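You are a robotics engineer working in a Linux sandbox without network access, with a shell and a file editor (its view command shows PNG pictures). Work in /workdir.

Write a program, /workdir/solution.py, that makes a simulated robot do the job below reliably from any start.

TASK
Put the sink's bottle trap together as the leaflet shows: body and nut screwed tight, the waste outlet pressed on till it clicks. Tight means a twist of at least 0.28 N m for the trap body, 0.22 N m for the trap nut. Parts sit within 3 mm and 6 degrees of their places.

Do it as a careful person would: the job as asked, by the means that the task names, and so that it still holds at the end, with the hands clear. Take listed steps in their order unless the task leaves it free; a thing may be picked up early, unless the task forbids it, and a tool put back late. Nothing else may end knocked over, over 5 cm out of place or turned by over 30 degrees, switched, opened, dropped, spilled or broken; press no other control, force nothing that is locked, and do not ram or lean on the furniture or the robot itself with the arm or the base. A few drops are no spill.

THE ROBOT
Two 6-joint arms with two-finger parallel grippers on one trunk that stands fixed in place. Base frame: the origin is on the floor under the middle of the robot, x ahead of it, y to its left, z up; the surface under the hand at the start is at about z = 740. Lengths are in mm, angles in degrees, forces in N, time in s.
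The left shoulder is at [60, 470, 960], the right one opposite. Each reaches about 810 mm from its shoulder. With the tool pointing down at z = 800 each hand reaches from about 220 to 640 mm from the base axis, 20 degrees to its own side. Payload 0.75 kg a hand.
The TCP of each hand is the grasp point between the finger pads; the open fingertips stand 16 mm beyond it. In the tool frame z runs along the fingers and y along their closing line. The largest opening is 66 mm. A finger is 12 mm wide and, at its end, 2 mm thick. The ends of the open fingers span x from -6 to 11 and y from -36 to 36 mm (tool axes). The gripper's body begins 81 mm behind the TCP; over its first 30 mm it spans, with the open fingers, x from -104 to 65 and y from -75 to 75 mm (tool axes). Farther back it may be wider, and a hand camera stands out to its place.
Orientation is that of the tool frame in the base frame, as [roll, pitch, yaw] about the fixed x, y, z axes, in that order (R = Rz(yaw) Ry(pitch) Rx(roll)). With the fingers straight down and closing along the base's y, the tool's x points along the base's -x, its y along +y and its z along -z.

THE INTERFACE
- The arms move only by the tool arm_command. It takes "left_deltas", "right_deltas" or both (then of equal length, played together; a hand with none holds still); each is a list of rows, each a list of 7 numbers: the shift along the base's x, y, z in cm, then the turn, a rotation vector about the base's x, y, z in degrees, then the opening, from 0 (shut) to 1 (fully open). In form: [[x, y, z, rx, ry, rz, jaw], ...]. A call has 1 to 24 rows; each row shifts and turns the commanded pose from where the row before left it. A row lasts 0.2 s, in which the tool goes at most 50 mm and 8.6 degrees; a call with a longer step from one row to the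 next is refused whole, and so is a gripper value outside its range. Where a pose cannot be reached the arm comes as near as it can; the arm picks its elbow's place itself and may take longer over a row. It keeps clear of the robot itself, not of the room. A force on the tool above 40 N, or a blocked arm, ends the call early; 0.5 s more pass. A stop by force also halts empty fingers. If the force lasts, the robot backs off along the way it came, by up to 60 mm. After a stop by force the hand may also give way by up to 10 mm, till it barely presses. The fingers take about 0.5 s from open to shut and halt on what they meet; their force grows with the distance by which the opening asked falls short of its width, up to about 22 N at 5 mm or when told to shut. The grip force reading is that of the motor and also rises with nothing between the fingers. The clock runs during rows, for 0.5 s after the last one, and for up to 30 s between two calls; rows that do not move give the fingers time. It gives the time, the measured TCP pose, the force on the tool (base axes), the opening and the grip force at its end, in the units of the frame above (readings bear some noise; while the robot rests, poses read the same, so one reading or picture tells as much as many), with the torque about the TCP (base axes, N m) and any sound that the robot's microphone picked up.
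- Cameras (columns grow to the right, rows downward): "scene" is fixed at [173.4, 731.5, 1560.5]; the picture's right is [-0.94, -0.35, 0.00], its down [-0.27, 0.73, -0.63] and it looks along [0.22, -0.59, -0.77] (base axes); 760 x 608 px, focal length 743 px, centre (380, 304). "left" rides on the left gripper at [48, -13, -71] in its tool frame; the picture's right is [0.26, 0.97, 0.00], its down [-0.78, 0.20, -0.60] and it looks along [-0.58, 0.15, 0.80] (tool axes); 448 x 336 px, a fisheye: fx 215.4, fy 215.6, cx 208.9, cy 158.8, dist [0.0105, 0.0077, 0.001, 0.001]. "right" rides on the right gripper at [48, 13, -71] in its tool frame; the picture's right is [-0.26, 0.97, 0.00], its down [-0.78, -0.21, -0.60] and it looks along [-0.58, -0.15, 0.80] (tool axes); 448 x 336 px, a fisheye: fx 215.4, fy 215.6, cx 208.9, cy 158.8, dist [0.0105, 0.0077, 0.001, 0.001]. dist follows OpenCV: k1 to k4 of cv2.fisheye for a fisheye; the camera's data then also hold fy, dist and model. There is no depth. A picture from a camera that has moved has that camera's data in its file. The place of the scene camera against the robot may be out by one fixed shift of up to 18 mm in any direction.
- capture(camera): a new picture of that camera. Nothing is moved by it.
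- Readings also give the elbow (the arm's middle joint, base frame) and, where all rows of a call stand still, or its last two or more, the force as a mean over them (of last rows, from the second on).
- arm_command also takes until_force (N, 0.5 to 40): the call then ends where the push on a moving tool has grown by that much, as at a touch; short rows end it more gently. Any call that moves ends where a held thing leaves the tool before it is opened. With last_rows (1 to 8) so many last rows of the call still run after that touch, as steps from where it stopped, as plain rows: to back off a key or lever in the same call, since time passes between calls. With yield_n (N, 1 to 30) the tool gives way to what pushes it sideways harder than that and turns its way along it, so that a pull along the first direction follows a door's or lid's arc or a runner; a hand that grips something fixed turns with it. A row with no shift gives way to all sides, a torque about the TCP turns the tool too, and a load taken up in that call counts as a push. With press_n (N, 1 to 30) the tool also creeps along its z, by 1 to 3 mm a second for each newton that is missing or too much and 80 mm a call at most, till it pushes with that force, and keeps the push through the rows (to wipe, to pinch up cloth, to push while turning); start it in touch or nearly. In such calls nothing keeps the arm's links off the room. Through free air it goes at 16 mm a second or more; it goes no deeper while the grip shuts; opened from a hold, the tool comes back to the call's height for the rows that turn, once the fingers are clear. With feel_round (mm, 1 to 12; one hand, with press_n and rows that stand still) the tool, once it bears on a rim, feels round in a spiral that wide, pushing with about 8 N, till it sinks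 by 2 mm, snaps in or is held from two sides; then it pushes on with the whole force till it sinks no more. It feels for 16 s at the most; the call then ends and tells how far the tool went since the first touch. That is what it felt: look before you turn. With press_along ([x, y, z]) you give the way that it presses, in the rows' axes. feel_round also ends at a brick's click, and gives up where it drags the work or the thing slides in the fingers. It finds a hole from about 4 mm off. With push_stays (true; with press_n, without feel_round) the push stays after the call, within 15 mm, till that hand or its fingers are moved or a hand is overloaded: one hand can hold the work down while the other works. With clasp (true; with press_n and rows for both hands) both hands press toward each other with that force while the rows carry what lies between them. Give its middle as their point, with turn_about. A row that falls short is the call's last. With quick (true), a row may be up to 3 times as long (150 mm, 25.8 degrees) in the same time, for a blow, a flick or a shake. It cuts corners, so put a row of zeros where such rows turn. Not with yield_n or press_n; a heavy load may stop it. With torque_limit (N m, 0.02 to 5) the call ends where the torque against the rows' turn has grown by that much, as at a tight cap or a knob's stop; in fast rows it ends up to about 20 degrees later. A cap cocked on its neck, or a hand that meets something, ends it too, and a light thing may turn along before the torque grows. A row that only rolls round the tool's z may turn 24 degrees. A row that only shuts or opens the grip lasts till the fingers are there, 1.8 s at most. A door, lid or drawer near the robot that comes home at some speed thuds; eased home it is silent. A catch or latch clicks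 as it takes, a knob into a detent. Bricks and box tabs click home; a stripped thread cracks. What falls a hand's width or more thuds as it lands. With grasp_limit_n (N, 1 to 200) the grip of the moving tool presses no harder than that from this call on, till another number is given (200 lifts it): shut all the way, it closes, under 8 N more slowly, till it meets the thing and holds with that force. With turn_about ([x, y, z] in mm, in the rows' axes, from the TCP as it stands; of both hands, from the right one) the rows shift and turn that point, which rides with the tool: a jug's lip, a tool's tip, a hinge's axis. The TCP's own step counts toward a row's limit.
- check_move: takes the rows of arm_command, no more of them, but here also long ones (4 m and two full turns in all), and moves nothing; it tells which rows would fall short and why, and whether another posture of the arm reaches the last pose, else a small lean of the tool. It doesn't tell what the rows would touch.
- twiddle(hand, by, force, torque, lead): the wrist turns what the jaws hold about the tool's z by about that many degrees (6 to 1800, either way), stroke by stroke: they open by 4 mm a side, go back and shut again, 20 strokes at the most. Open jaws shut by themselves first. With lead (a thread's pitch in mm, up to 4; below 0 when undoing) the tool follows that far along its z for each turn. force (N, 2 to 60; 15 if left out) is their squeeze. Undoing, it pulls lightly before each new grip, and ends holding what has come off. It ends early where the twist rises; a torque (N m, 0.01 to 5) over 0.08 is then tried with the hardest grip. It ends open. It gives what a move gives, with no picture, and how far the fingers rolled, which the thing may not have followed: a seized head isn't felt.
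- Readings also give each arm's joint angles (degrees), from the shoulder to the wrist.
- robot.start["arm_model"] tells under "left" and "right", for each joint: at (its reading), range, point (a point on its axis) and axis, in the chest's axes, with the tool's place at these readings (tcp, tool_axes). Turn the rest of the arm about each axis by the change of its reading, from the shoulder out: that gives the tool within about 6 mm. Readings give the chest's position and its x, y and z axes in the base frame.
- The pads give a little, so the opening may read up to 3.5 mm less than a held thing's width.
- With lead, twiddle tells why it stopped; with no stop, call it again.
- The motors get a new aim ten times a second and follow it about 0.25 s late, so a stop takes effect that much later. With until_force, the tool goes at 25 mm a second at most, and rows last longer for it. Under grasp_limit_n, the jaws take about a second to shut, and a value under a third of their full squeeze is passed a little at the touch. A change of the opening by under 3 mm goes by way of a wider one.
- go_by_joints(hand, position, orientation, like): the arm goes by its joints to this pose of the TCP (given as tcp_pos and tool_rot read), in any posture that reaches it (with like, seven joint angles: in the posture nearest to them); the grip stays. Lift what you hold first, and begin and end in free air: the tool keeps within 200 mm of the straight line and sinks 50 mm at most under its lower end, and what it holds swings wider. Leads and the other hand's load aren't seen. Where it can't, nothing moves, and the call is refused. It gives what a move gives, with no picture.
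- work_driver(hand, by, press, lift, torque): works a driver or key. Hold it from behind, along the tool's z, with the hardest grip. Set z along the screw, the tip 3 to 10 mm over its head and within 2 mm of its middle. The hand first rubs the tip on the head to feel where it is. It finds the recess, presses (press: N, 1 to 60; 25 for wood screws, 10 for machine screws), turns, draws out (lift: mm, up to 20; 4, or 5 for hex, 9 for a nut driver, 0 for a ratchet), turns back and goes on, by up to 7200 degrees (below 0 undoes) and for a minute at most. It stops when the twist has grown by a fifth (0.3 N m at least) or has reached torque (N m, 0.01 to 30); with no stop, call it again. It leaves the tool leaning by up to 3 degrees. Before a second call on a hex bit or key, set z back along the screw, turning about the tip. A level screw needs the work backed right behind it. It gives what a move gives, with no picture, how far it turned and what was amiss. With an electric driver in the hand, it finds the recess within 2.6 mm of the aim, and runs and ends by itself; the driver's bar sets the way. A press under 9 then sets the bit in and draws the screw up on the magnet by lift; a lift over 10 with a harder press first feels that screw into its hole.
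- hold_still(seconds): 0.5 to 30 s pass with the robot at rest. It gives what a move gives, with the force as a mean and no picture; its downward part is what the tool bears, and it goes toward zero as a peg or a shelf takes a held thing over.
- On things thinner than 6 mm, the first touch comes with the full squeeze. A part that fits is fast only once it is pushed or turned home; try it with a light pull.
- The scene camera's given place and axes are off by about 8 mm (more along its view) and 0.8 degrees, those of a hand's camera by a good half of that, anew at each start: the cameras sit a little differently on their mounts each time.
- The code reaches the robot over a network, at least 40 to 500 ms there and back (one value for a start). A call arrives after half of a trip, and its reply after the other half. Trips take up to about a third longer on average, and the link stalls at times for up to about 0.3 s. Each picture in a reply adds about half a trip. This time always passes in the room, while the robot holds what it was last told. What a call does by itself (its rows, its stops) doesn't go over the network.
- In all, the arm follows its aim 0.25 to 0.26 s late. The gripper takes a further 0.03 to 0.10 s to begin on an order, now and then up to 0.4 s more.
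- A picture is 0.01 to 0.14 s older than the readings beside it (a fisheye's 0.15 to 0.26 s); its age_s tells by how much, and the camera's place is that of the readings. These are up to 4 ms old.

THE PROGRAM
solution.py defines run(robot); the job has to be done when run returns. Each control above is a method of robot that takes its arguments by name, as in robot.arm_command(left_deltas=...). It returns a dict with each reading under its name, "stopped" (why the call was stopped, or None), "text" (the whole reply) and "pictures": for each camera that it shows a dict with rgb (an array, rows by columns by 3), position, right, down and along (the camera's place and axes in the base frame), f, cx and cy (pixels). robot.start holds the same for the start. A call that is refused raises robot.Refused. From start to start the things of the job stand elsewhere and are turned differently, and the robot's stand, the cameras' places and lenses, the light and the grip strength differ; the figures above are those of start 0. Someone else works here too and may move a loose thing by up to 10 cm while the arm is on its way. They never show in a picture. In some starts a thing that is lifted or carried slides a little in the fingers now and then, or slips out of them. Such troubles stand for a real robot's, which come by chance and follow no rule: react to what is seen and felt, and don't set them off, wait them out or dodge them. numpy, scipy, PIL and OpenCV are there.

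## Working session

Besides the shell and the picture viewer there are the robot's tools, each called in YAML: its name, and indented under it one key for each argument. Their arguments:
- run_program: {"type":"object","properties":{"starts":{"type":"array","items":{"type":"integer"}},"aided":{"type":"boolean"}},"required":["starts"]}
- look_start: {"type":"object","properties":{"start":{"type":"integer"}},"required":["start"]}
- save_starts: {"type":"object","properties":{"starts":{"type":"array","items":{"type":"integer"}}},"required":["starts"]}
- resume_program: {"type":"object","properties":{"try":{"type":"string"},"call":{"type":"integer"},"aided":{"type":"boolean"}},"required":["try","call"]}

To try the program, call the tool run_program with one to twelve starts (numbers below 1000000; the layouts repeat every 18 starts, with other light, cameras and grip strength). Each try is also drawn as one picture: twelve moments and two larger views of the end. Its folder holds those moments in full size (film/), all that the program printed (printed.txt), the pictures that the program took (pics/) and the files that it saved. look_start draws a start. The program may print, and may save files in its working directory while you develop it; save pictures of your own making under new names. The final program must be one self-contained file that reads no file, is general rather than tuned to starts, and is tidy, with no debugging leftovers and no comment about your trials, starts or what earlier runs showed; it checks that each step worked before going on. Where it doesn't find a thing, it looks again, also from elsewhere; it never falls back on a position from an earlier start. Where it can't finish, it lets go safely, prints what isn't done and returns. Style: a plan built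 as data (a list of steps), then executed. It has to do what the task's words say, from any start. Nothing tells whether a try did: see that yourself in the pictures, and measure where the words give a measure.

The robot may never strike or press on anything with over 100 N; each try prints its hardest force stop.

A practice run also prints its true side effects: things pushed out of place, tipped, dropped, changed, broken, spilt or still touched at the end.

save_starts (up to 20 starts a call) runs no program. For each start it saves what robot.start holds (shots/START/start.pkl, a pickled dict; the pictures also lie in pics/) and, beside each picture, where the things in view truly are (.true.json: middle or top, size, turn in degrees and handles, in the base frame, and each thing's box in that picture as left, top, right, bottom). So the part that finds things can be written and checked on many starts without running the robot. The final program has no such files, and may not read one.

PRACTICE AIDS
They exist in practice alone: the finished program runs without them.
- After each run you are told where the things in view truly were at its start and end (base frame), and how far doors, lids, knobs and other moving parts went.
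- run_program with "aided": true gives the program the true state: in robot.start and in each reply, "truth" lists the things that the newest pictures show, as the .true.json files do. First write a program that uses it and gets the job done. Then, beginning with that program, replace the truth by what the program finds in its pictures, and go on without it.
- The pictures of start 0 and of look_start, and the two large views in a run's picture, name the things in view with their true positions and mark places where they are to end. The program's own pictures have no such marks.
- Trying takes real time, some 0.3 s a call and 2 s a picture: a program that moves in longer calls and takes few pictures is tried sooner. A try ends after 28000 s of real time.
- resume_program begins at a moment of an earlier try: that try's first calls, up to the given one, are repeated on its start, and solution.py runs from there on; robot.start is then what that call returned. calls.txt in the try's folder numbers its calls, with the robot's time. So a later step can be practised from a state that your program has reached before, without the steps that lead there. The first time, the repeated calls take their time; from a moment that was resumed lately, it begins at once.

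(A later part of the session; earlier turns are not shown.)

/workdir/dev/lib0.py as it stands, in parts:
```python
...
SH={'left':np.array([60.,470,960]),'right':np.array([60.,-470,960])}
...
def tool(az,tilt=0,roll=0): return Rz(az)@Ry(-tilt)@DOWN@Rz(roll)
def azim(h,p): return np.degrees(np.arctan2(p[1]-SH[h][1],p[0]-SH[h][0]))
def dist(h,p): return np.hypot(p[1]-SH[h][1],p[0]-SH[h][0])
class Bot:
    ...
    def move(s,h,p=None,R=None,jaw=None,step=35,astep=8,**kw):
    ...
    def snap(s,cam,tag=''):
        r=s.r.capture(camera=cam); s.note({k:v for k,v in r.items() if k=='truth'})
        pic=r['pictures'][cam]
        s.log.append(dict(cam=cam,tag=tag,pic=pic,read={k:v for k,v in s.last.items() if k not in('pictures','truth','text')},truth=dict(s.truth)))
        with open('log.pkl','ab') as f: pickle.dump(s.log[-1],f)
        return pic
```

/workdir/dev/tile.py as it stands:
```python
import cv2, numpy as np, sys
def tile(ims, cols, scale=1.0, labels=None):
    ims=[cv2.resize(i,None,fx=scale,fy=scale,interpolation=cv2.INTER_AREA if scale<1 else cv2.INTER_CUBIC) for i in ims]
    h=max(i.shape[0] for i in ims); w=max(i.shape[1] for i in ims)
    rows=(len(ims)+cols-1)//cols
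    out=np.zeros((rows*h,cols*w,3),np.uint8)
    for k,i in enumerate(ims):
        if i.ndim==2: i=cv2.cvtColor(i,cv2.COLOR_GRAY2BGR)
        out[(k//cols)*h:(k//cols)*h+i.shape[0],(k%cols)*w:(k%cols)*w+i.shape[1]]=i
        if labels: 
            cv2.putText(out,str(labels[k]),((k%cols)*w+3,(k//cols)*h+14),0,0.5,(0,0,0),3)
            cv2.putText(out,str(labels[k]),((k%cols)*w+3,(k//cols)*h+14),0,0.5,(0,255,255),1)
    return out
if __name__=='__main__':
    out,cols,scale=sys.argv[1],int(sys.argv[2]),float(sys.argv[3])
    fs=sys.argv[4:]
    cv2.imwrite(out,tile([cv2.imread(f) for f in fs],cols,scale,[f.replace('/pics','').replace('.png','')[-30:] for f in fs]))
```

```bash
cd /workdir; ls runs; grep wall runs/*/printed.txt; cut -c1-220 runs/004*/printed.txt | head -40
```

```text
002_start10
003_start0
004_start0
004_start14
004_start4
004_start9
runs/004_start0/printed.txt:wall 1797946472.3405683
runs/004_start0/printed.txt:wall 1797946601.0144742 128.67390608787537
runs/004_start14/printed.txt:wall 1797946470.5157127
runs/004_start14/printed.txt:wall 1797946589.6302538 119.11454129219055
runs/004_start4/printed.txt:wall 1797946471.9279728
runs/004_start4/printed.txt:wall 1797946582.6227362 110.69476366043091
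runs/004_start9/printed.txt:wall 1797946470.8770173
runs/004_start9/printed.txt:wall 1797946583.8277752 112.95075798034668
wall 1797946472.3405683
right t 2.7 cmd [ 300. -430. 1020.] err [3.7 1.  5.3] [ 0.7  0.1 -0.3] F [2.6, 0.1, 0.3] q [8.9, -20.7, 0.0, 117.7, 0.7, 83.1, 9.1] w 66.1 0.2 []
left t 4.3 cmd [ 330.  330. 1050.] err [-0.4  0.5  0.1] [ 0.2 -0.3  0.5] F [-4.5, 1.3, -2.1] q [22.5, 1.1, 0.0, 92.9, 7.6, 104.2, 23.7] w 66.1 0.0 []
left t 5.4 cmd [ 330.  330. 1050.] err [-0.8  0.4  0.6] [ 0.2 -0.2  0.4] F [-3.6, 0.5, -3.0] q [22.5, 1.1, 0.0, 92.8, 7.7, 104.4, 23.7] w 66.1 0.2 []
left t 8.6 cmd [ 330.   60. 1050.] err [ 0.2  0.6 -2.1] [ 0.7 -0.2 -0. ] F [-5.6, 7.1, -3.4] q [50.6, 43.2, 0.0, 27.7, 17.4, 121.2, 58.1] w 66.1 0.1 []
left t 9.8 cmd [ 330.   60. 1050.] err [ 0.3 -0.1 -1.5] [ 0.5 -0.3  0. ] F [-5.1, 7.9, -3.4] q [50.6, 43.5, 0.0, 27.1, 17.5, 121.4, 58.2] w 66.1 0.0 []
left t 12.6 cmd [ 450.  200. 1050.] err [-1.  -0.9 -1.7] [0.2 0.1 0.4] F [-7.7, 5.1, -2.8] q [30.6, 43.1, 0.0, 28.0, 12.5, 125.9, 36.9] w 66.1 0.2 []
left t 13.7 cmd [ 450.  200. 1050.] err [-0.7 -1.  -2. ] [0.2 0.2 0.3] F [-5.6, 4.0, -3.3] q [30.6, 43.2, 0.0, 27.8, 12.5, 126.0, 36.8] w 66.1 0.2 []
left t 15.9 cmd [ 400.  150. 1000.] err [-0.3 -1.1 -7.7] [ 0.4  0.8 -0.3] F [4.5, -5.3, 0.2] q [43.3, 22.9, 0.0, 71.2, 0.3, 86.9, 42.9] w 66.1 0.2 []
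left t 17.0 cmd [ 400.  150. 1000.] err [ 0.1 -0.6 -8.2] [ 0.5  0.6 -0.2] F [5.3, -5.3, 1.0] q [43.3, 22.8, 0.0, 71.4, 0.1, 86.7, 43.0] w 66.1 0.2 []
left t 19.9 cmd [391. 164. 930.] err [-2.  -1.8 -3.7] [ 0.   0.6 -0.2] F [2.5, -2.8, -0.6] q [42.9, 21.7, 0.0, 85.9, 0.4, 72.9, -0.3] w 66.1 0.0 []
left t 21.1 cmd [391. 164. 930.] err [-1.9 -1.4 -3.8] [-0.1  0.8 -0.2] F [3.7, -3.1, 0.9] q [42.8, 21.7, 0.0, 86.0, 0.6, 72.9, -0.4] w 66.1 0.1 []
left t 23.3 cmd [391. 164. 838.] err [-0.5 -2.   4.5] [-0.7  0.1 -0.2] F [0.4, -0.1, 1.8] q [42.7, 27.9, 0.0, 93.1, 0.7, 58.6, -0.6] w 66.1 0.0 []
left t 24.5 cmd [391. 164. 838.] err [-0.5 -1.5  3.9] [-0.8  0.  -0.3] F [-0.6, -1.1, 1.4] q [42.7, 28.0, 0.0, 93.2, 0.7, 58.4, -0.6] w 66.1 0.2 []
left t 26.6 cmd [391. 164. 930.] err [ -4.1   0.7 -13.5] [ 0.6  1.6 -0.3] F [0.1, 0.8, -2.2] q [42.7, 22.4, 0.0, 86.8, 0.7, 72.4, -0.7] w 66.1 0.0 []
left t 28.9 cmd [328. 378. 930.] err [ 0.1 -3.   2. ] [-0.6  0.1 -0.2] F [3.1, -1.7, 0.0] q [19.1, -8.2, 0.0, 124.7, 0.6, 63.5, -0.3] w 66.1 0.0 []
left t 30.1 cmd [328. 378. 930.] err [-0.4 -2.9  1.8] [-0.5  0.3 -0.2] F [3.8, -0.9, 0.4] q [19.1, -8.2, 0.0, 124.8, 0.6, 63.6, -0.3] w 66.1 0.1 []
left t 32.6 cmd [328. 378. 788.] err [ 1.1 -1.3  6.9] [-0.8 -0.4 -0.2] F [0.3, -0.7, 1.7] q [18.7, 10.9, 0.0, 135.1, 1.0, 33.5, -1.3] w 66.1 0.1 []
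left t 33.7 cmd [328. 378. 788.] err [ 0.9 -1.1  6.2] [-0.7 -0.3 -0.2] F [1.1, -0.8, 2.1] q [18.7, 11.0, 0.0, 135.1, 1.0, 33.3, -1.3] w 66.1 0.0 []
left t 36.3 cmd [328. 378. 930.] err [-4.   0.4 -2. ] [-0.3  1.2 -0.5] F [-1.0, -0.7, -2.2] q [18.7, -8.1, 0.0, 125.5, 0.8, 63.8, -1.2] w 66.1 0.1 []
left t 38.9 cmd [531. 203. 930.] err [-3.2  2.9 -4.9] [-0.1  0.8  0.6] F [-6.9, 3.9, 0.2] q [29.2, 40.6, 0.0, 54.0, 0.5, 86.1, 0.1] w 66.1 0.0 []
left t 40.1 cmd [531. 203. 930.] err [-2.3  2.3 -4.7] [-0.1  0.8  0.5] F [-6.7, 3.8, -0.9] q [29.2, 40.8, 0.0, 53.5, 0.5, 86.2, 0.1] w 66.1 0.1 []
left t 42.1 cmd [531. 203. 872.] err [0.6 0.7 1.6] [-0.5  0.1  0.3] F [0.4, 0.1, 0.7] q [29.3, 43.0, 0.0, 59.6, 0.5, 77.2, -0.1] w 66.1 0.1 []
left t 43.2 cmd [531. 203. 872.] err [0.6 0.9 0.4] [-0.5  0.1  0.3] F [0.5, -0.1, 1.5] q [29.3, 43.1, 0.0, 59.8, 0.5, 77.0, -0.1] w 66.1 0.0 []
left t 45.1 cmd [531. 203. 930.] err [ -1.1   1.4 -20.3] [0.6 2.1 0.3] F [0.4, -0.1, -2.9] q [29.3, 43.1, 0.0, 52.4, 0.5, 86.6, -0.1] w 66.1 0.0 []
left t 47.6 cmd [274. 160. 930.] err [ 2.7 -1.1 -2.8] [ 0.3  0.8 -0.4] F [3.5, -3.1, 0.1] q [54.9, 9.2, 0.0, 104.4, 0.5, 67.2, -1.2] w 66.1 0.1 []
left t 48.9 cmd [274. 160. 930.] err [ 2.4 -0.7 -3.1] [ 0.3  0.8 -0.4] F [3.3, -4.5, -0.3] q [54.9, 9.1, 0.0, 104.5, 0.5, 67.2, -1.1] w 66.1 0.1 []
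left t 51.4 cmd [274. 160. 781.] err [ 3.3 -0.6  5.5] [-0.6  0.1 -0. ] F [0.7, -1.0, 2.1] q [54.8, 24.1, 0.0, 114.0, 0.6, 41.5, -1.1] w 66.1 0.1 []
left t 52.5 cmd [274. 160. 781.] err [ 3.2 -0.3  4.8] [-0.6  0.  -0. ] F [1.3, -0.6, 1.7] q [54.8, 24.2, 0.0, 114.0, 0.6, 41.4, -1.1] w 66.1 0.0 []
left t 55.1 cmd [274. 160. 930.] err [-1.2  3.8 -9. ] [ 0.9  1.2 -0.4] F [0.1, -0.2, -2.4] q [54.9, 9.0, 0.0, 105.9, 0.6, 66.5, -1.2] w 66.1 0.0 []
left t 57.6 cmd [518. 131. 930.] err [-2.2 -0.9 -4.8] [-0.2  0.9 -0.6] F [-7.3, 5.8, -1.6] q [36.5, 51.4, 0.0, 34.0, 0.7, 95.3, -0.7] w 66.1 0.1 []
left t 58.8 cmd [518. 131. 930.] err [-1.3 -1.7 -4.5] [-0.3  0.8 -0.6] F [-7.8, 6.0, -1.8] q [36.5, 51.9, 0.0, 33.0, 0.7, 95.7, -0.7] w 66.1 0.1 []
left t 61.1 cmd [518. 131. 809.] err [-1.1 -0.2  0.6] [-0.5  0.1 -0.4] F [2.0, 0.0, 1.2] q [36.4, 54.4, 0.0, 50.3, 0.5, 75.1, -0.6] w 66.1 0.0 []
left t 62.3 cmd [518. 131. 809.] err [-1.1 -0.1 -1. ] [-0.5  0.2 -0.4] F [-0.1, -0.1, 0.9] q [36.4, 54.6, 0.0, 50.4, 0.5, 75.0, -0.6] w 66.1 0.0 []
left t 64.6 cmd [518. 131. 930.] err [ -3.6   1.4 -22.4] [ 0.8  2.  -0.6] F [0.2, 0.0, -1.8] q [36.4, 52.3, 0.0, 35.6, 0.5, 94.2, -0.6] w 66.1 0.0 []
left t 66.9 cmd [450. 327. 930.] err [ 1.1 -1.  -4.7] [-0.3  0.7 -0.2] F [4.5, -1.8, -0.2] q [20.0, 15.8, 0.0, 95.1, 0.6, 69.7, -0.6] w 66.1 0.1 []
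left t 68.0 cmd [450. 327. 930.] err [ 0.5 -0.5 -5.4] [-0.3  0.7 -0.2] F [5.1, -1.5, -0.6] q [20.0, 15.7, 0.0, 95.5, 0.5, 69.5, -0.6] w 66.1 0.0 []
left t 70.0 cmd [450. 327. 860.] err [-0.2 -0.3  5.5] [-0.7 -0.4 -0.1] F [0.6, -1.0, 1.4] q [20.0, 19.8, 0.0, 101.7, 0.6, 58.0, -0.6] w 66.1 0.1 []
left t 71.1 cmd [450. 327. 860.] err [ 0.  -0.7  4.1] [-0.7 -0.4 -0.1] F [1.4, -0.8, 1.8] q [20.0, 20.0, 0.0, 101.8, 0.6, 57.7, -0.6] w 66.1 0.1 []
left t 73.1 cmd [450. 327. 930.] err [ -5.2   1.3 -11.5] [-0.1  1.4 -0.2] F [-0.9, -0.2, -1.9] q [20.0, 15.5, 0.0, 97.1, 0.6, 68.8, -0.6] w 66.1 0.1 []
```

```bash
cd /workdir
cat > dev/ld.py <<'E'
import pickle, numpy as np, cv2, sys
sys.path.insert(0,'/workdir/dev')
from tile import tile
def load(d):
    out=[]
    with open(d+'/log.pkl','rb') as f:
        while True:
            try: out.append(pickle.load(f))
            except (EOFError,pickle.UnpicklingError): break
    return out
def bgr(e): return np.ascontiguousarray((e['pic'] if 'pic' in e else e)['rgb'][...,::-1])
E
python3 - <<'E'
import sys; sys.path.insert(0,'dev')
from ld import *
L=load('runs/004_start14')
S=[e for e in L if 'low' in e['tag']]
cv2.imwrite('view/a.png',tile([bgr(e) for e in S]+[bgr(L[1])],3,1.4,[e['cam']+' '+e['tag'] for e in S]+['survey']))
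E
```

```text
(no output)
```

View /workdir/view/a.png

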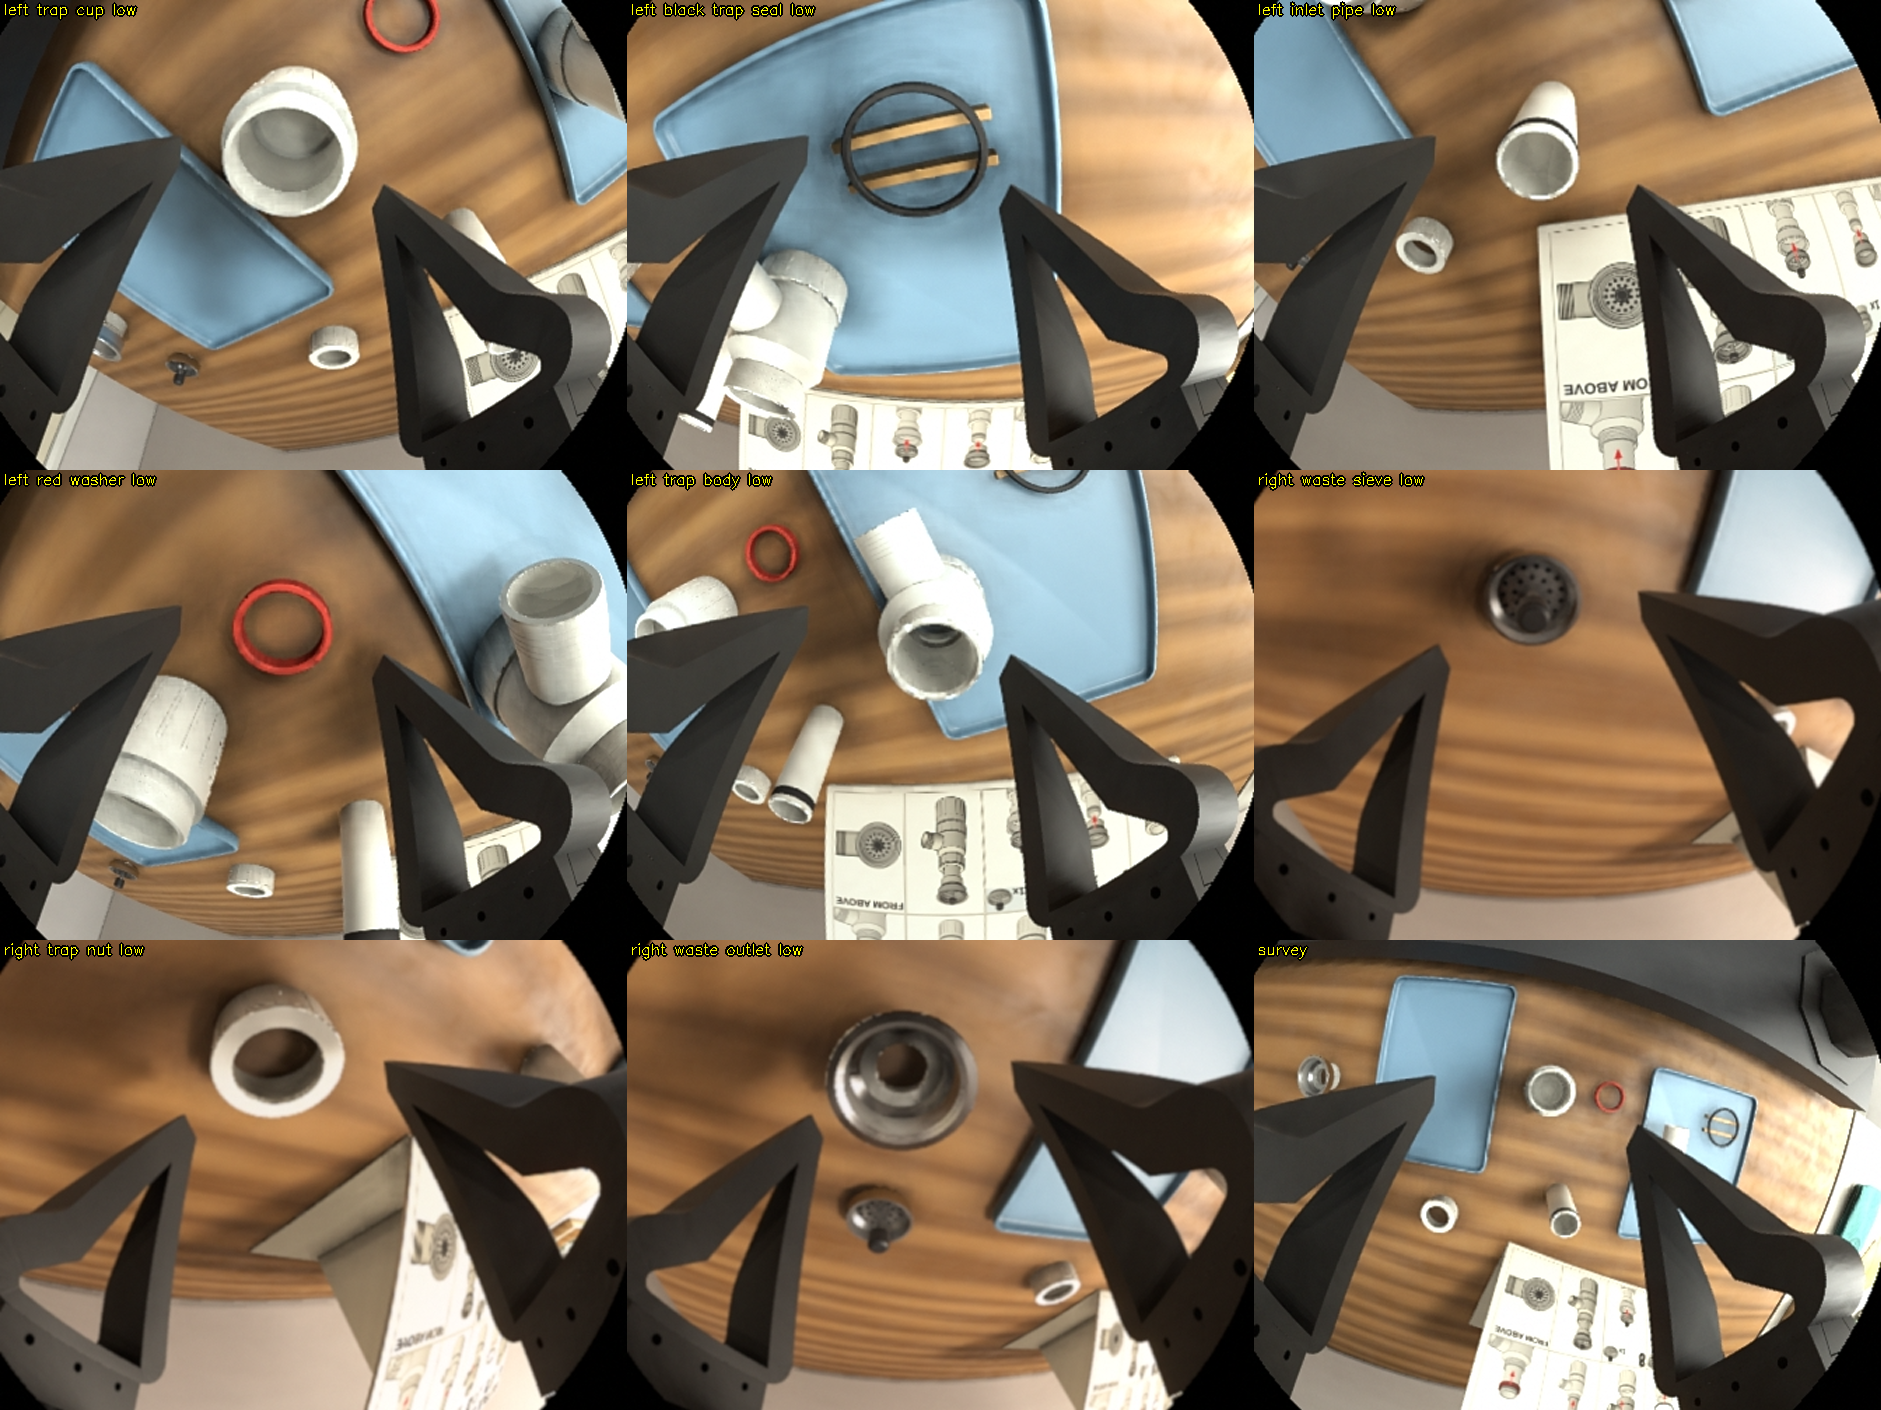

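```bash
cd /workdir && python3 - <<'E'
import sys; sys.path.insert(0,'dev')
from ld import *
import pickle
for s in range(18):
    st=pickle.load(open(f'shots/{s}/start.pkl','rb'))
    o=[]
    for c in ('left','right'):
        p=st['pictures'][c]; g=cv2.cvtColor(p['rgb'],cv2.COLOR_RGB2GRAY).astype(np.float32)
        a=np.percentile(np.hypot(cv2.Sobel(g,-1,1,0),cv2.Sobel(g,-1,0,1))[60:280,80:360],99.5); g=cv2.GaussianBlur(g,(0,0),1.5)
        b=np.percentile(np.hypot(cv2.Sobel(g,-1,1,0),cv2.Sobel(g,-1,0,1))[60:280,80:360],99.5)
        from scipy.spatial.transform import Rotation as Rot
        R=Rot.from_euler('xyz',st[c+'_tool_rot'],degrees=True).as_matrix()
        o.append(f"{c[0]} sh {a/b:.2f} f {p['f']} c {p['cx']},{p['cy']} at {(R.T@(p['position']-st[c+'_tcp_pos'])).round(0)} {(R.T@p['along']).round(2)}")
    print(s,*o,p['rgb'].shape,p['dist'])
E
sed -i 's/        print(h,.t.,r\[/        say(h,"t",r[/' dev/lib0.py && cat >> dev/lib0.py <<'E'
def say(*a):
    with open('dbg.txt','a') as f: print(*a,file=f)
E
```

```text
0 l sh 1.75 f 215.4 c 208.9,158.8 at [ 48. -12. -71.] [-0.58  0.15  0.8 ] r sh 1.97 f 215.4 c 208.9,158.8 at [ 49.  13. -72.] [-0.58 -0.15  0.8 ] (336, 448, 3) [0.0105 0.0077 0.001  0.001 ]
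1 l sh 1.60 f 215.4 c 208.9,158.8 at [ 49. -14. -71.] [-0.58  0.15  0.8 ] r sh 1.82 f 215.4 c 208.9,158.8 at [ 48.  13. -72.] [-0.58 -0.15  0.8 ] (336, 448, 3) [0.0105 0.0077 0.001  0.001 ]
2 l sh 2.32 f 215.4 c 208.9,158.8 at [ 48. -14. -71.] [-0.58  0.15  0.8 ] r sh 2.02 f 215.4 c 208.9,158.8 at [ 48.  13. -71.] [-0.58 -0.15  0.8 ] (336, 448, 3) [0.0105 0.0077 0.001  0.001 ]
3 l sh 1.68 f 215.4 c 208.9,158.8 at [ 47. -14. -71.] [-0.58  0.15  0.8 ] r sh 2.06 f 215.4 c 208.9,158.8 at [ 48.  13. -71.] [-0.58 -0.15  0.8 ] (336, 448, 3) [0.0105 0.0077 0.001  0.001 ]
4 l sh 1.65 f 215.4 c 208.9,158.8 at [ 47. -14. -71.] [-0.58  0.15  0.8 ] r sh 1.68 f 215.4 c 208.9,158.8 at [ 48.  13. -71.] [-0.58 -0.15  0.8 ] (336, 448, 3) [0.0105 0.0077 0.001  0.001 ]
5 l sh 1.81 f 215.4 c 208.9,158.8 at [ 48. -11. -71.] [-0.58  0.15  0.8 ] r sh 1.84 f 215.4 c 208.9,158.8 at [ 48.  12. -71.] [-0.58 -0.15  0.8 ] (336, 448, 3) [0.0105 0.0077 0.001  0.001 ]
6 l sh 1.99 f 215.4 c 208.9,158.8 at [ 48. -12. -71.] [-0.58  0.15  0.8 ] r sh 1.56 f 215.4 c 208.9,158.8 at [ 48.  12. -72.] [-0.58 -0.15  0.8 ] (336, 448, 3) [0.0105 0.0077 0.001  0.001 ]
7 l sh 2.06 f 215.4 c 208.9,158.8 at [ 48. -14. -71.] [-0.58  0.15  0.8 ] r sh 1.69 f 215.4 c 208.9,158.8 at [ 48.  13. -71.] [-0.58 -0.15  0.8 ] (336, 448, 3) [0.0105 0.0077 0.001  0.001 ]
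8 l sh 1.66 f 215.4 c 208.9,158.8 at [ 49. -12. -71.] [-0.58  0.15  0.8 ] r sh 1.69 f 215.4 c 208.9,158.8 at [ 46.  12. -70.] [-0.58 -0.15  0.8 ] (336, 448, 3) [0.0105 0.0077 0.001  0.001 ]
9 l sh 1.60 f 215.4 c 208.9,158.8 at [ 47. -12. -71.] [-0.58  0.15  0.8 ] r sh 1.99 f 215.4 c 208.9,158.8 at [ 49.  13. -72.] [-0.58 -0.15  0.8 ] (336, 448, 3) [0.0105 0.0077 0.001  0.001 ]
10 l sh 1.82 f 215.4 c 208.9,158.8 at [ 47. -13. -70.] [-0.58  0.15  0.8 ] r sh 1.73 f 215.4 c 208.9,158.8 at [ 48.  13. -71.] [-0.58 -0.15  0.8 ] (336, 448, 3) [0.0105 0.0077 0.001  0.001 ]
11 l sh 1.85 f 215.4 c 208.9,158.8 at [ 47. -12. -70.] [-0.58  0.15  0.8 ] r sh 1.85 f 215.4 c 208.9,158.8 at [ 49.  13. -71.] [-0.58 -0.15  0.8 ] (336, 448, 3) [0.0105 0.0077 0.001  0.001 ]
12 l sh 1.90 f 215.4 c 208.9,158.8 at [ 47. -14. -71.] [-0.58  0.15  0.8 ] r sh 1.76 f 215.4 c 208.9,158.8 at [ 48.  13. -71.] [-0.58 -0.15  0.8 ] (336, 448, 3) [0.0105 0.0077 0.001  0.001 ]
13 l sh 1.84 f 215.4 c 208.9,158.8 at [ 47. -12. -71.] [-0.58  0.15  0.8 ] r sh 1.95 f 215.4 c 208.9,158.8 at [ 48.  13. -71.] [-0.58 -0.15  0.8 ] (336, 448, 3) [0.0105 0.0077 0.001  0.001 ]
14 l sh 1.92 f 215.4 c 208.9,158.8 at [ 48. -14. -71.] [-0.58  0.15  0.8 ] r sh 1.60 f 215.4 c 208.9,158.8 at [ 48.  13. -71.] [-0.58 -0.15  0.8 ] (336, 448, 3) [0.0105 0.0077 0.001  0.001 ]
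15 l sh 1.87 f 215.4 c 208.9,158.8 at [ 49. -12. -71.] [-0.58  0.15  0.8 ] r sh 1.52 f 215.4 c 208.9,158.8 at [ 48.  12. -72.] [-0.58 -0.15  0.8 ] (336, 448, 3) [0.0105 0.0077 0.001  0.001 ]
16 l sh 1.54 f 215.4 c 208.9,158.8 at [ 49. -13. -71.] [-0.58  0.16  0.8 ] r sh 1.73 f 215.4 c 208.9,158.8 at [ 48.  13. -71.] [-0.58 -0.15  0.8 ] (336, 448, 3) [0.0105 0.0077 0.001  0.001 ]
17 l sh 1.90 f 215.4 c 208.9,158.8 at [ 47. -14. -71.] [-0.58  0.15  0.8 ] r sh 1.80 f 215.4 c 208.9,158.8 at [ 48.  13. -71.] [-0.58 -0.15  0.8 ] (336, 448, 3) [0.0105 0.0077 0.001  0.001 ]
```

```bash
cd /workdir && cat > solution.py <<'E'
import sys; sys.path.insert(0,'/workdir/dev')
from lib0 import *
def run(robot):
    b=Bot(robot)
    for h in SH: b.cR[h]=tool(0)
    park={'left':[300,430,1020],'right':[300,-430,1020]}
    for h in ('left','right'):
        o='right' if h=='left' else 'left'; sg=1 if h=='left' else -1
        b.move(o,park[o],tool(0))
        b.move(h,[400,250*sg,950],tool(0,-20))
        for j in (1,.75,.5,.25,0):
            b.move(h,jaw=j); b.move(h); b.snap(h,'jaw')
        b.move(h,jaw=1)
        for n,t in list(b.truth.items()):
            if 'tray' in n or 'leaflet' in n: continue
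            c=np.array(t['centre']); 
            if dist(h,c)>dist(o,c): continue
            top=t['foot_top_z'][1]; az=azim(h,c); tl=max(0,np.degrees(np.arcsin((dist(h,c)-570)/200))) if dist(h,c)>570 else 0
            b.move(h,[c[0],c[1],900],tool(az,tl))
            b.move(h,[c[0],c[1],top+24],tool(az,tl)); b.move(h); b.snap(h,n+' low')
            b.move(h,[c[0],c[1],max(top+15,800)],tool(az,45)); b.move(h); b.snap(h,n+' side')
            b.move(h,[c[0],c[1],900],tool(az,tl))
        b.move(h,[350,250*sg,1000])
    b.move('right',[300,-60,1000],tool(90,0))
    b.move('left',[300,130,1080],tool(-90,55)); b.move('left')
    for k in (0,45,90,135,180):
        b.move('right',None,tool(90-k,0)); b.move('right'); b.snap('left','gripper'); b.snap('scene','gripper')
E
```

```text
(no output)
```

run_program:
  starts: [2,7]
  aided: true

```text
start 2: the program ran to its end; ended at 134 s after 125 calls; force stops 0; side effects: none; picture: runs/005_start2/film.png
truly, at the start (base frame, mm): trap cup middle [437.0, 70.0, 773.0], turned -110.0 degrees; black trap seal middle [293.0, 299.0, 754.0], turned -96.0 degrees; inlet pipe middle [515.0, -203.0, 790.0], turned -65.0 degrees; red washer middle [272.0, -5.0, 744.0], turned -63.0 degrees; waste sieve middle [455.0, -26.0, 758.0], turned 35.0 degrees; trap body middle [454.0, 279.0, 786.0], turned -61.0 degrees; trap nut middle [283.0, 75.0, 752.0], turned 158.0 degrees; waste outlet middle [301.0, -225.0, 765.0], turned -158.0 degrees; blue tray middle [344.0, -197.0, 746.0], turned -82.0 degrees; blue tray middle [354.0, 257.0, 746.0], turned -96.0 degrees
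truly, at the end (base frame, mm): trap cup middle [437.0, 70.0, 773.0], turned -110.0 degrees; black trap seal middle [293.0, 299.0, 754.0], turned -96.0 degrees; inlet pipe middle [515.0, -203.0, 790.0], turned -65.0 degrees; red washer middle [272.0, -5.0, 744.0], turned -63.0 degrees; waste sieve middle [455.0, -26.0, 758.0], turned 35.0 degrees; trap body middle [454.0, 279.0, 786.0], turned -61.0 degrees; trap nut middle [283.0, 75.0, 752.0], turned 158.0 degrees; waste outlet middle [301.0, -225.0, 765.0], turned -158.0 degrees; blue tray middle [344.0, -197.0, 746.0], turned -82.0 degrees; blue tray middle [354.0, 257.0, 746.0], turned -96.0 degrees; bottle trap leaflet middle [643.0, 138.0, 873.0], turned -83.0 degrees

start 7: the program ran to its end; ended at 122 s after 125 calls; force stops 0; side effects: none; picture: runs/005_start7/film.png
truly, at the start (base frame, mm): trap cup middle [296.0, 178.0, 773.0], turned 90.0 degrees; black trap seal middle [260.0, 400.0, 754.0], turned -83.0 degrees; inlet pipe middle [455.0, 187.0, 790.0], turned 140.0 degrees; red washer middle [318.0, 321.0, 748.0], turned -104.0 degrees; waste sieve middle [405.0, 115.0, 758.0], turned 129.0 degrees; trap body middle [359.0, 500.0, 782.0], turned -135.0 degrees; trap nut middle [527.0, 24.0, 752.0], turned 100.0 degrees; waste outlet middle [444.0, -146.0, 761.0], turned 6.0 degrees; blue tray middle [358.0, -25.0, 746.0], turned -90.0 degrees; blue tray middle [329.0, 373.0, 746.0], turned -83.0 degrees; bottle trap leaflet middle [661.0, 312.0, 873.0], turned -106.0 degrees
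truly, at the end (base frame, mm): trap cup middle [296.0, 178.0, 773.0], turned 90.0 degrees; black trap seal middle [260.0, 400.0, 754.0], turned -83.0 degrees; inlet pipe middle [455.0, 187.0, 790.0], turned 140.0 degrees; red washer middle [318.0, 321.0, 748.0], turned -104.0 degrees; waste sieve middle [405.0, 115.0, 758.0], turned 129.0 degrees; trap body middle [359.0, 500.0, 782.0], turned -135.0 degrees; trap nut middle [527.0, 24.0, 752.0], turned 100.0 degrees; waste outlet middle [444.0, -146.0, 761.0], turned 6.0 degrees; blue tray middle [358.0, -26.0, 746.0], turned -90.0 degrees; blue tray middle [329.0, 373.0, 746.0], turned -83.0 degrees
```

```bash
cd /workdir && grep -h "reach\|STOP" runs/005*/dbg.txt | cut -c1-60,170-400 | head; python3 - <<'E'
import sys; sys.path.insert(0,'dev')
from ld import *
L=load('runs/005_start2')
S=[e for e in L if 'low' in e['tag'] or 'side' in e['tag']]
cv2.imwrite('view/a.png',tile([bgr(e)[0:190,105:315] for e in S],4,2.2,[e['cam']+' '+e['tag'] for e in S]))
S=[e for e in L if e['tag']=='gripper' and e['cam']=='left']+[e for e in L if e['tag']=='jaw' and e['cam']=='left'][1:]
cv2.imwrite('view/b.png',tile([bgr(e)[::-1,::-1] for e in S],3,1.2))
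E
```

```text
left t 28.9 cmd [260. 400. 800.] err [-1.1 -0.5 -0.8] [ 5.5 ch, approached as far as the arm can', "row 5 (row 5: the arm would meet the robot's body; short by 4.0 mm and 8.0 degrees)")]
left t 70.2 cmd [527.  24. 900.] err [-18.9  46.  -18.2] [12ach, approached as far as the arm can', 'row 14 (row 14: the arm is stretched; short by 9.0 mm and 1.0 degrees)')]
```

View /workdir/view/a.png

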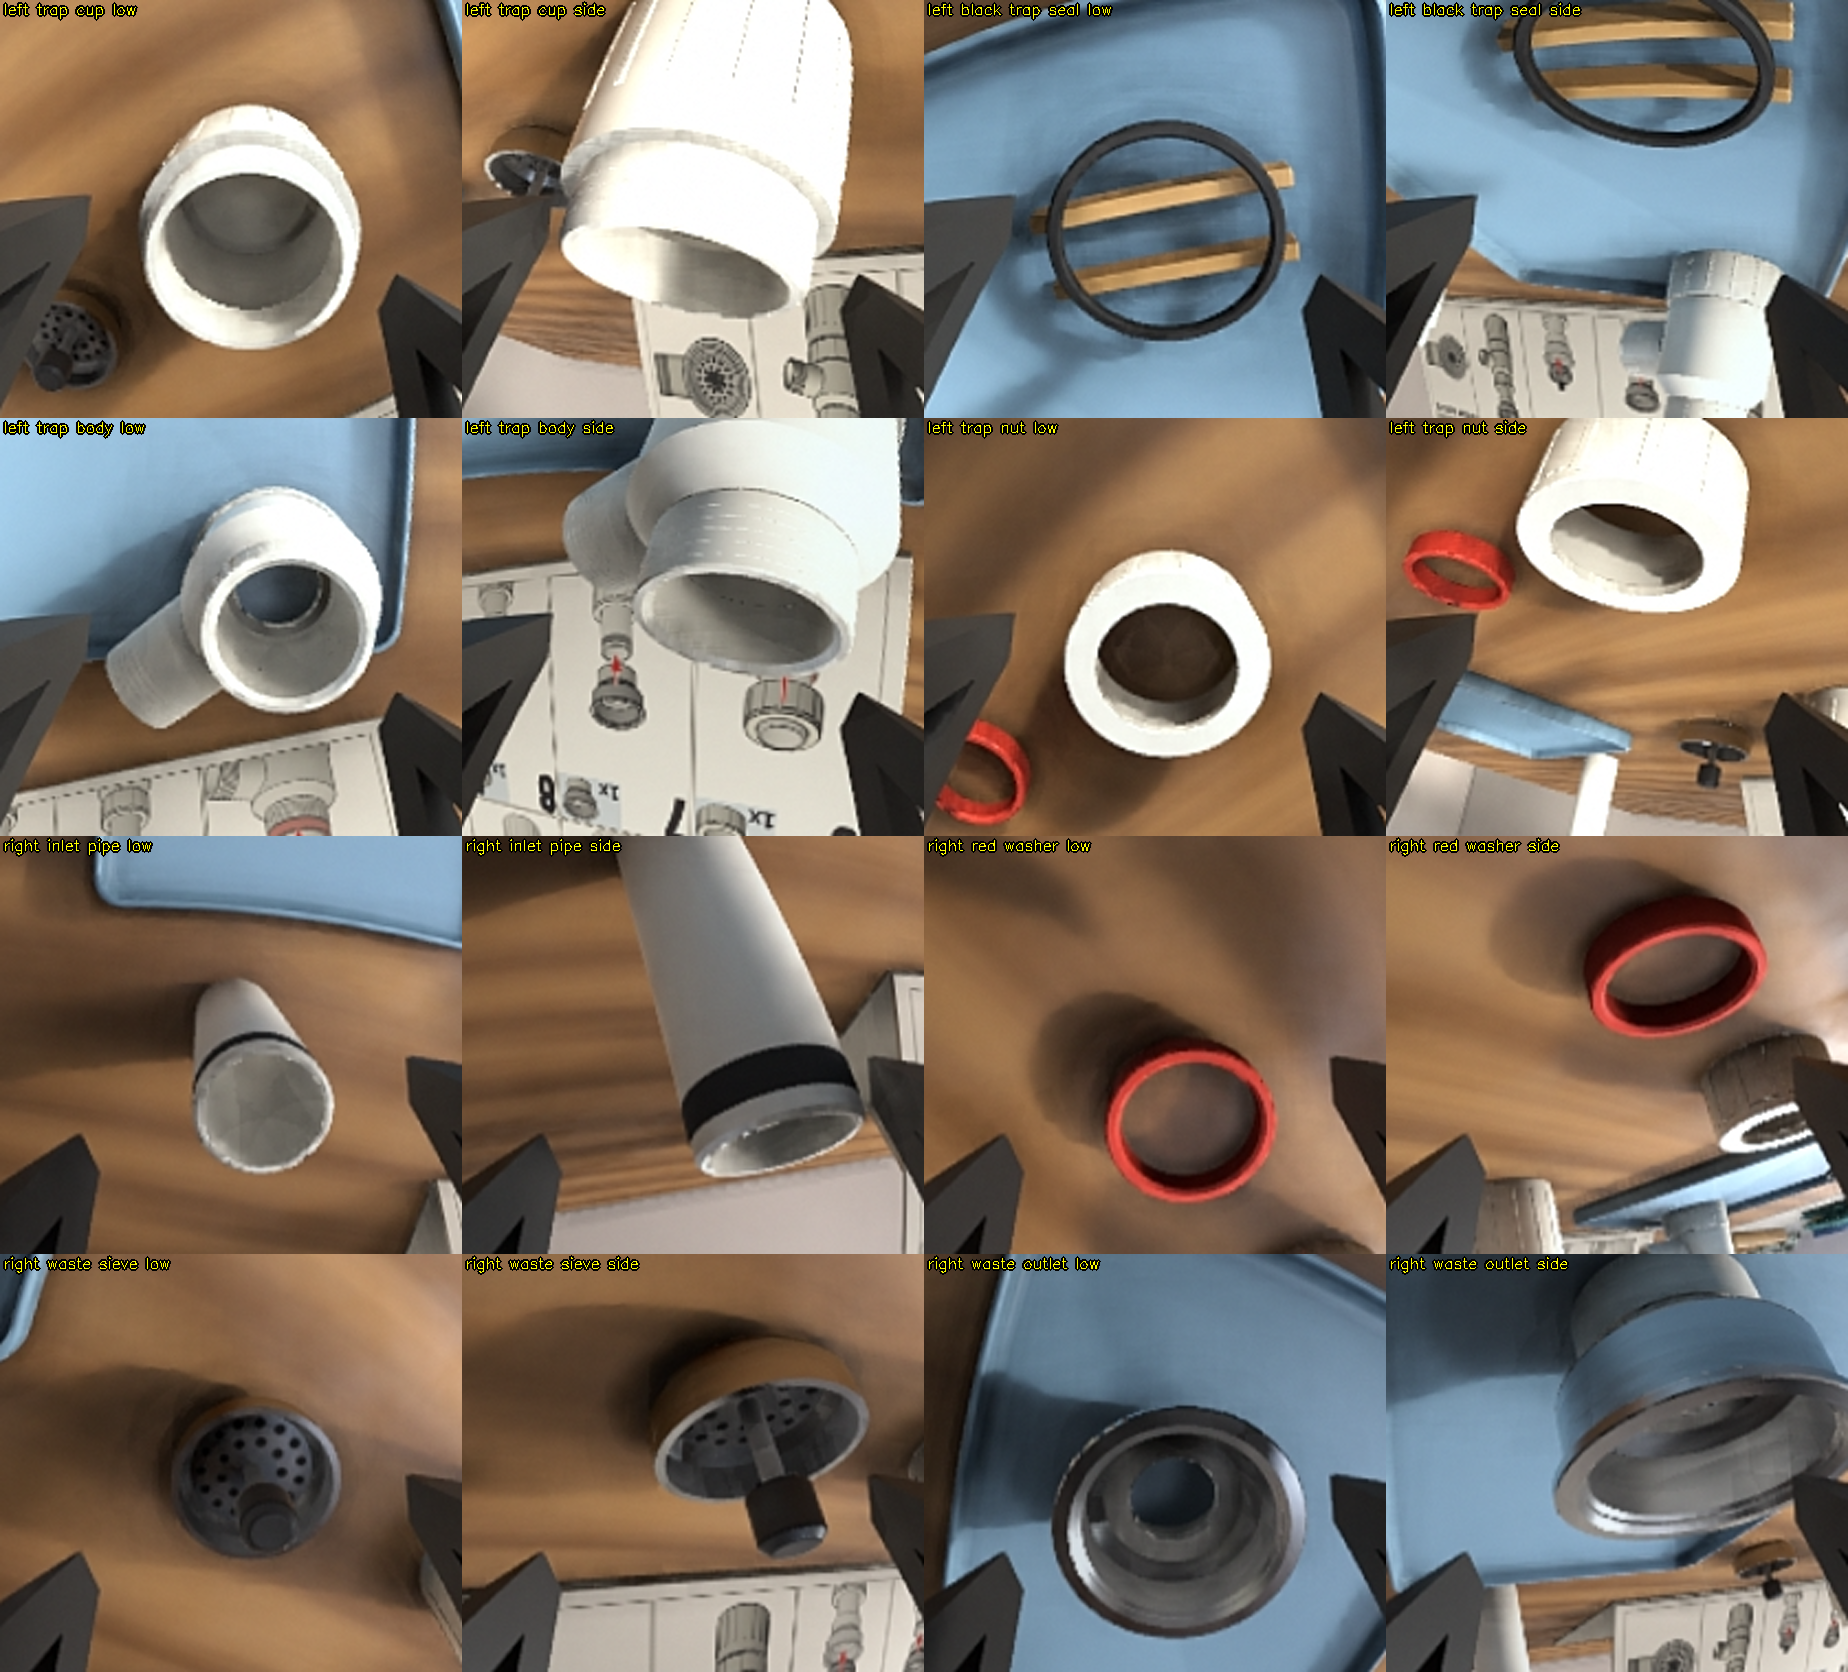

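View /workdir/view/b.png

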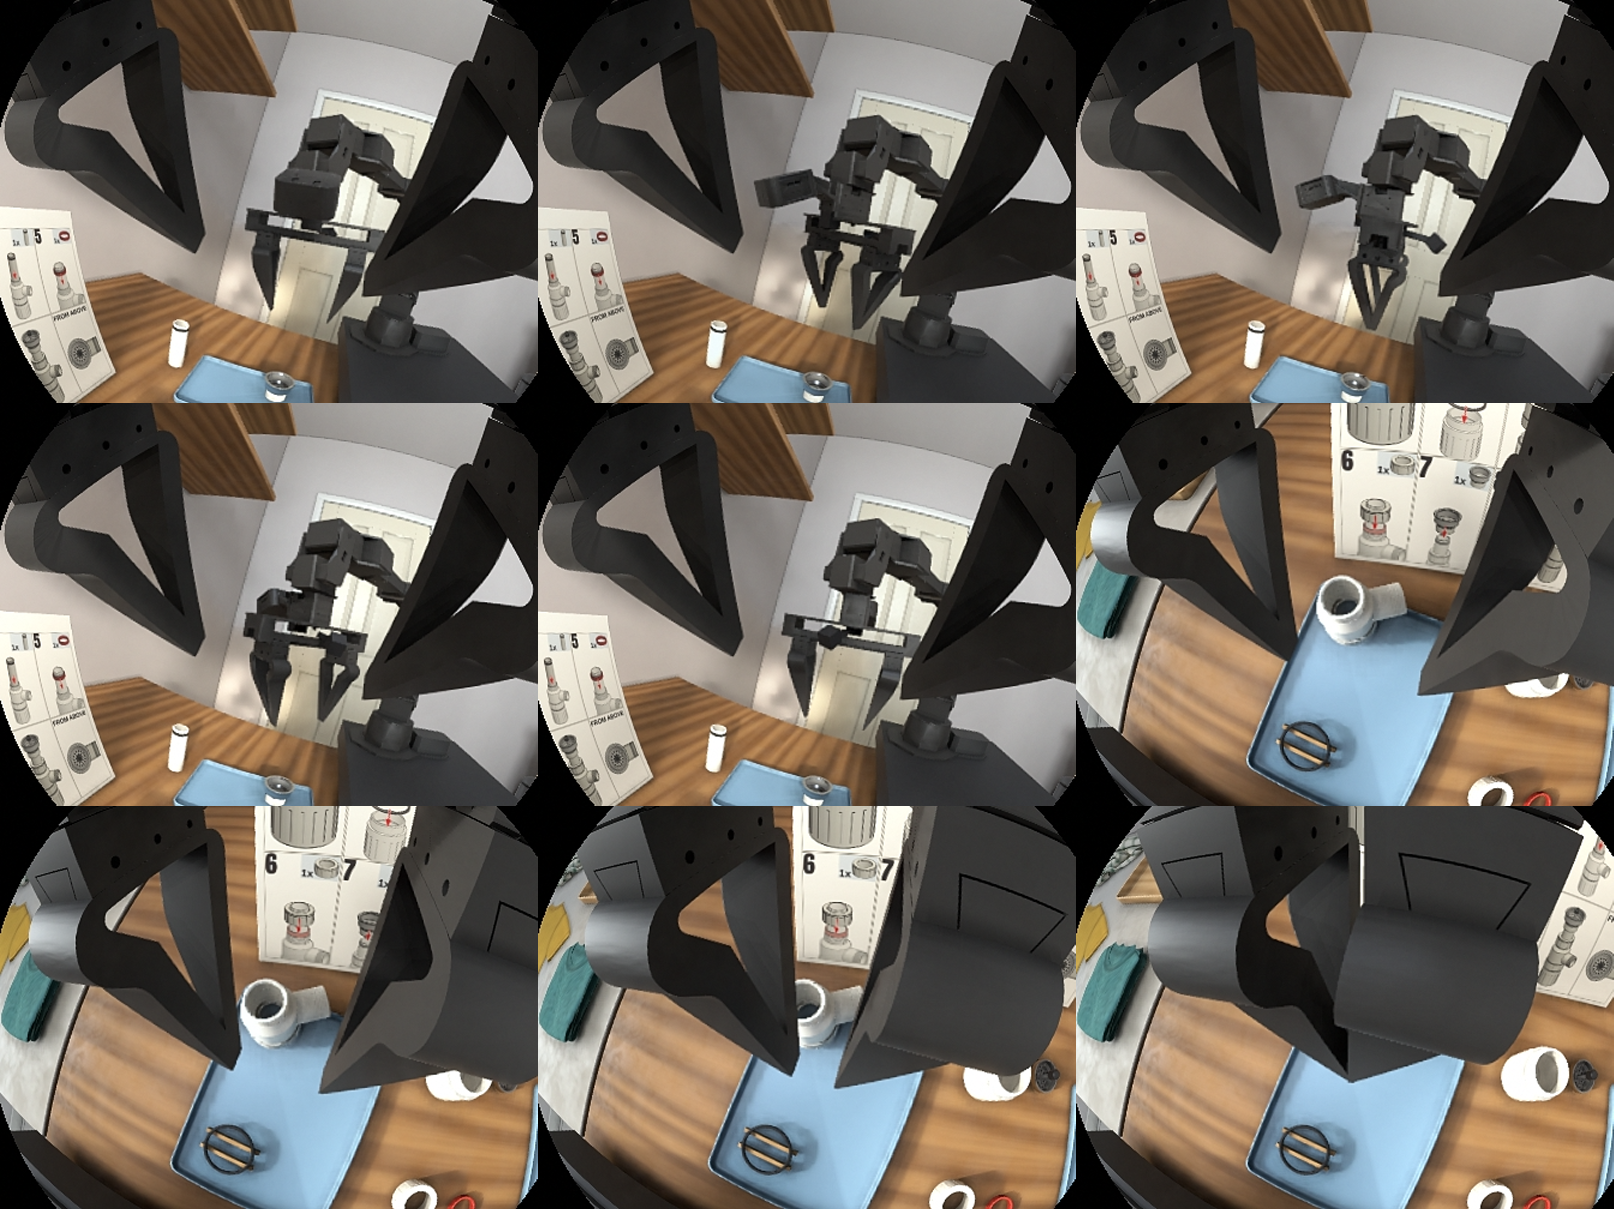

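```bash
cd /workdir && python3 - <<'E'
import sys; sys.path.insert(0,'dev')
from ld import *
from scipy.spatial.transform import Rotation as Rot
ims=[];lab=[]
def proj(p,P):
    c=np.array([p['right'],p['down'],p['along']])@(P-p['position']); r=np.hypot(c[0],c[1]); th=np.arctan2(r,c[2]); d=p['dist']
    td=th*(1+d[0]*th**2+d[1]*th**4); return np.array([p['cx']+p['f']*td*c[0]/r,p['cy']+p['fy']*td*c[1]/r])
for s in range(12):
    st=pickle.load(open(f'shots/{s}/start.pkl','rb'))
    c='left'; p=st['pictures'][c]
    R=Rot.from_euler('xyz',st[c+'_tool_rot'],degrees=True).as_matrix()
    im=cv2.resize(bgr(p),None,fx=3,fy=3,interpolation=cv2.INTER_CUBIC)
    for y in (-33,33):
        u=proj(p,R@[0,y,16]+st[c+'_tcp_pos']); cv2.circle(im,tuple(np.round((u+.5)*3-.5).astype(int).tolist()),2,(0,255,0),-1)
    ims.append(im[80*3:160*3,100*3:300*3]); lab.append(str((R.T@(p['position']-st[c+'_tcp_pos'])).round(1)))
cv2.imwrite('view/a.png',tile(ims,3,1,lab))
L=load('runs/005_start2')
S=[e for e in L if e['tag']=='jaw' and e['cam']=='left']
print([e['read']['left_gripper_width'] for e in S])
out=[]
for e in (S[0],S[2]):
    im=bgr(e); im=(255*(im/255.)**0.5).astype(np.uint8); im=cv2.resize(im,None,fx=3,fy=3,interpolation=cv2.INTER_CUBIC)
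    for x in range(0,448,20):
        for y in range(80,336,20): cv2.circle(im,(x*3+1,y*3+1),1,(0,255,0),-1)
        cv2.putText(im,str(x),(x*3-10,255),0,0.4,(0,0,255),1)
    for y in range(100,336,20): cv2.putText(im,str(y),(630,y*3+5),0,0.4,(0,0,255),1)
    out.append(im[240:])
cv2.imwrite('view/b.png',np.vstack(out))
E
```

```text
[66.0, 49.7, 33.1, 15.9, 0.1]
```

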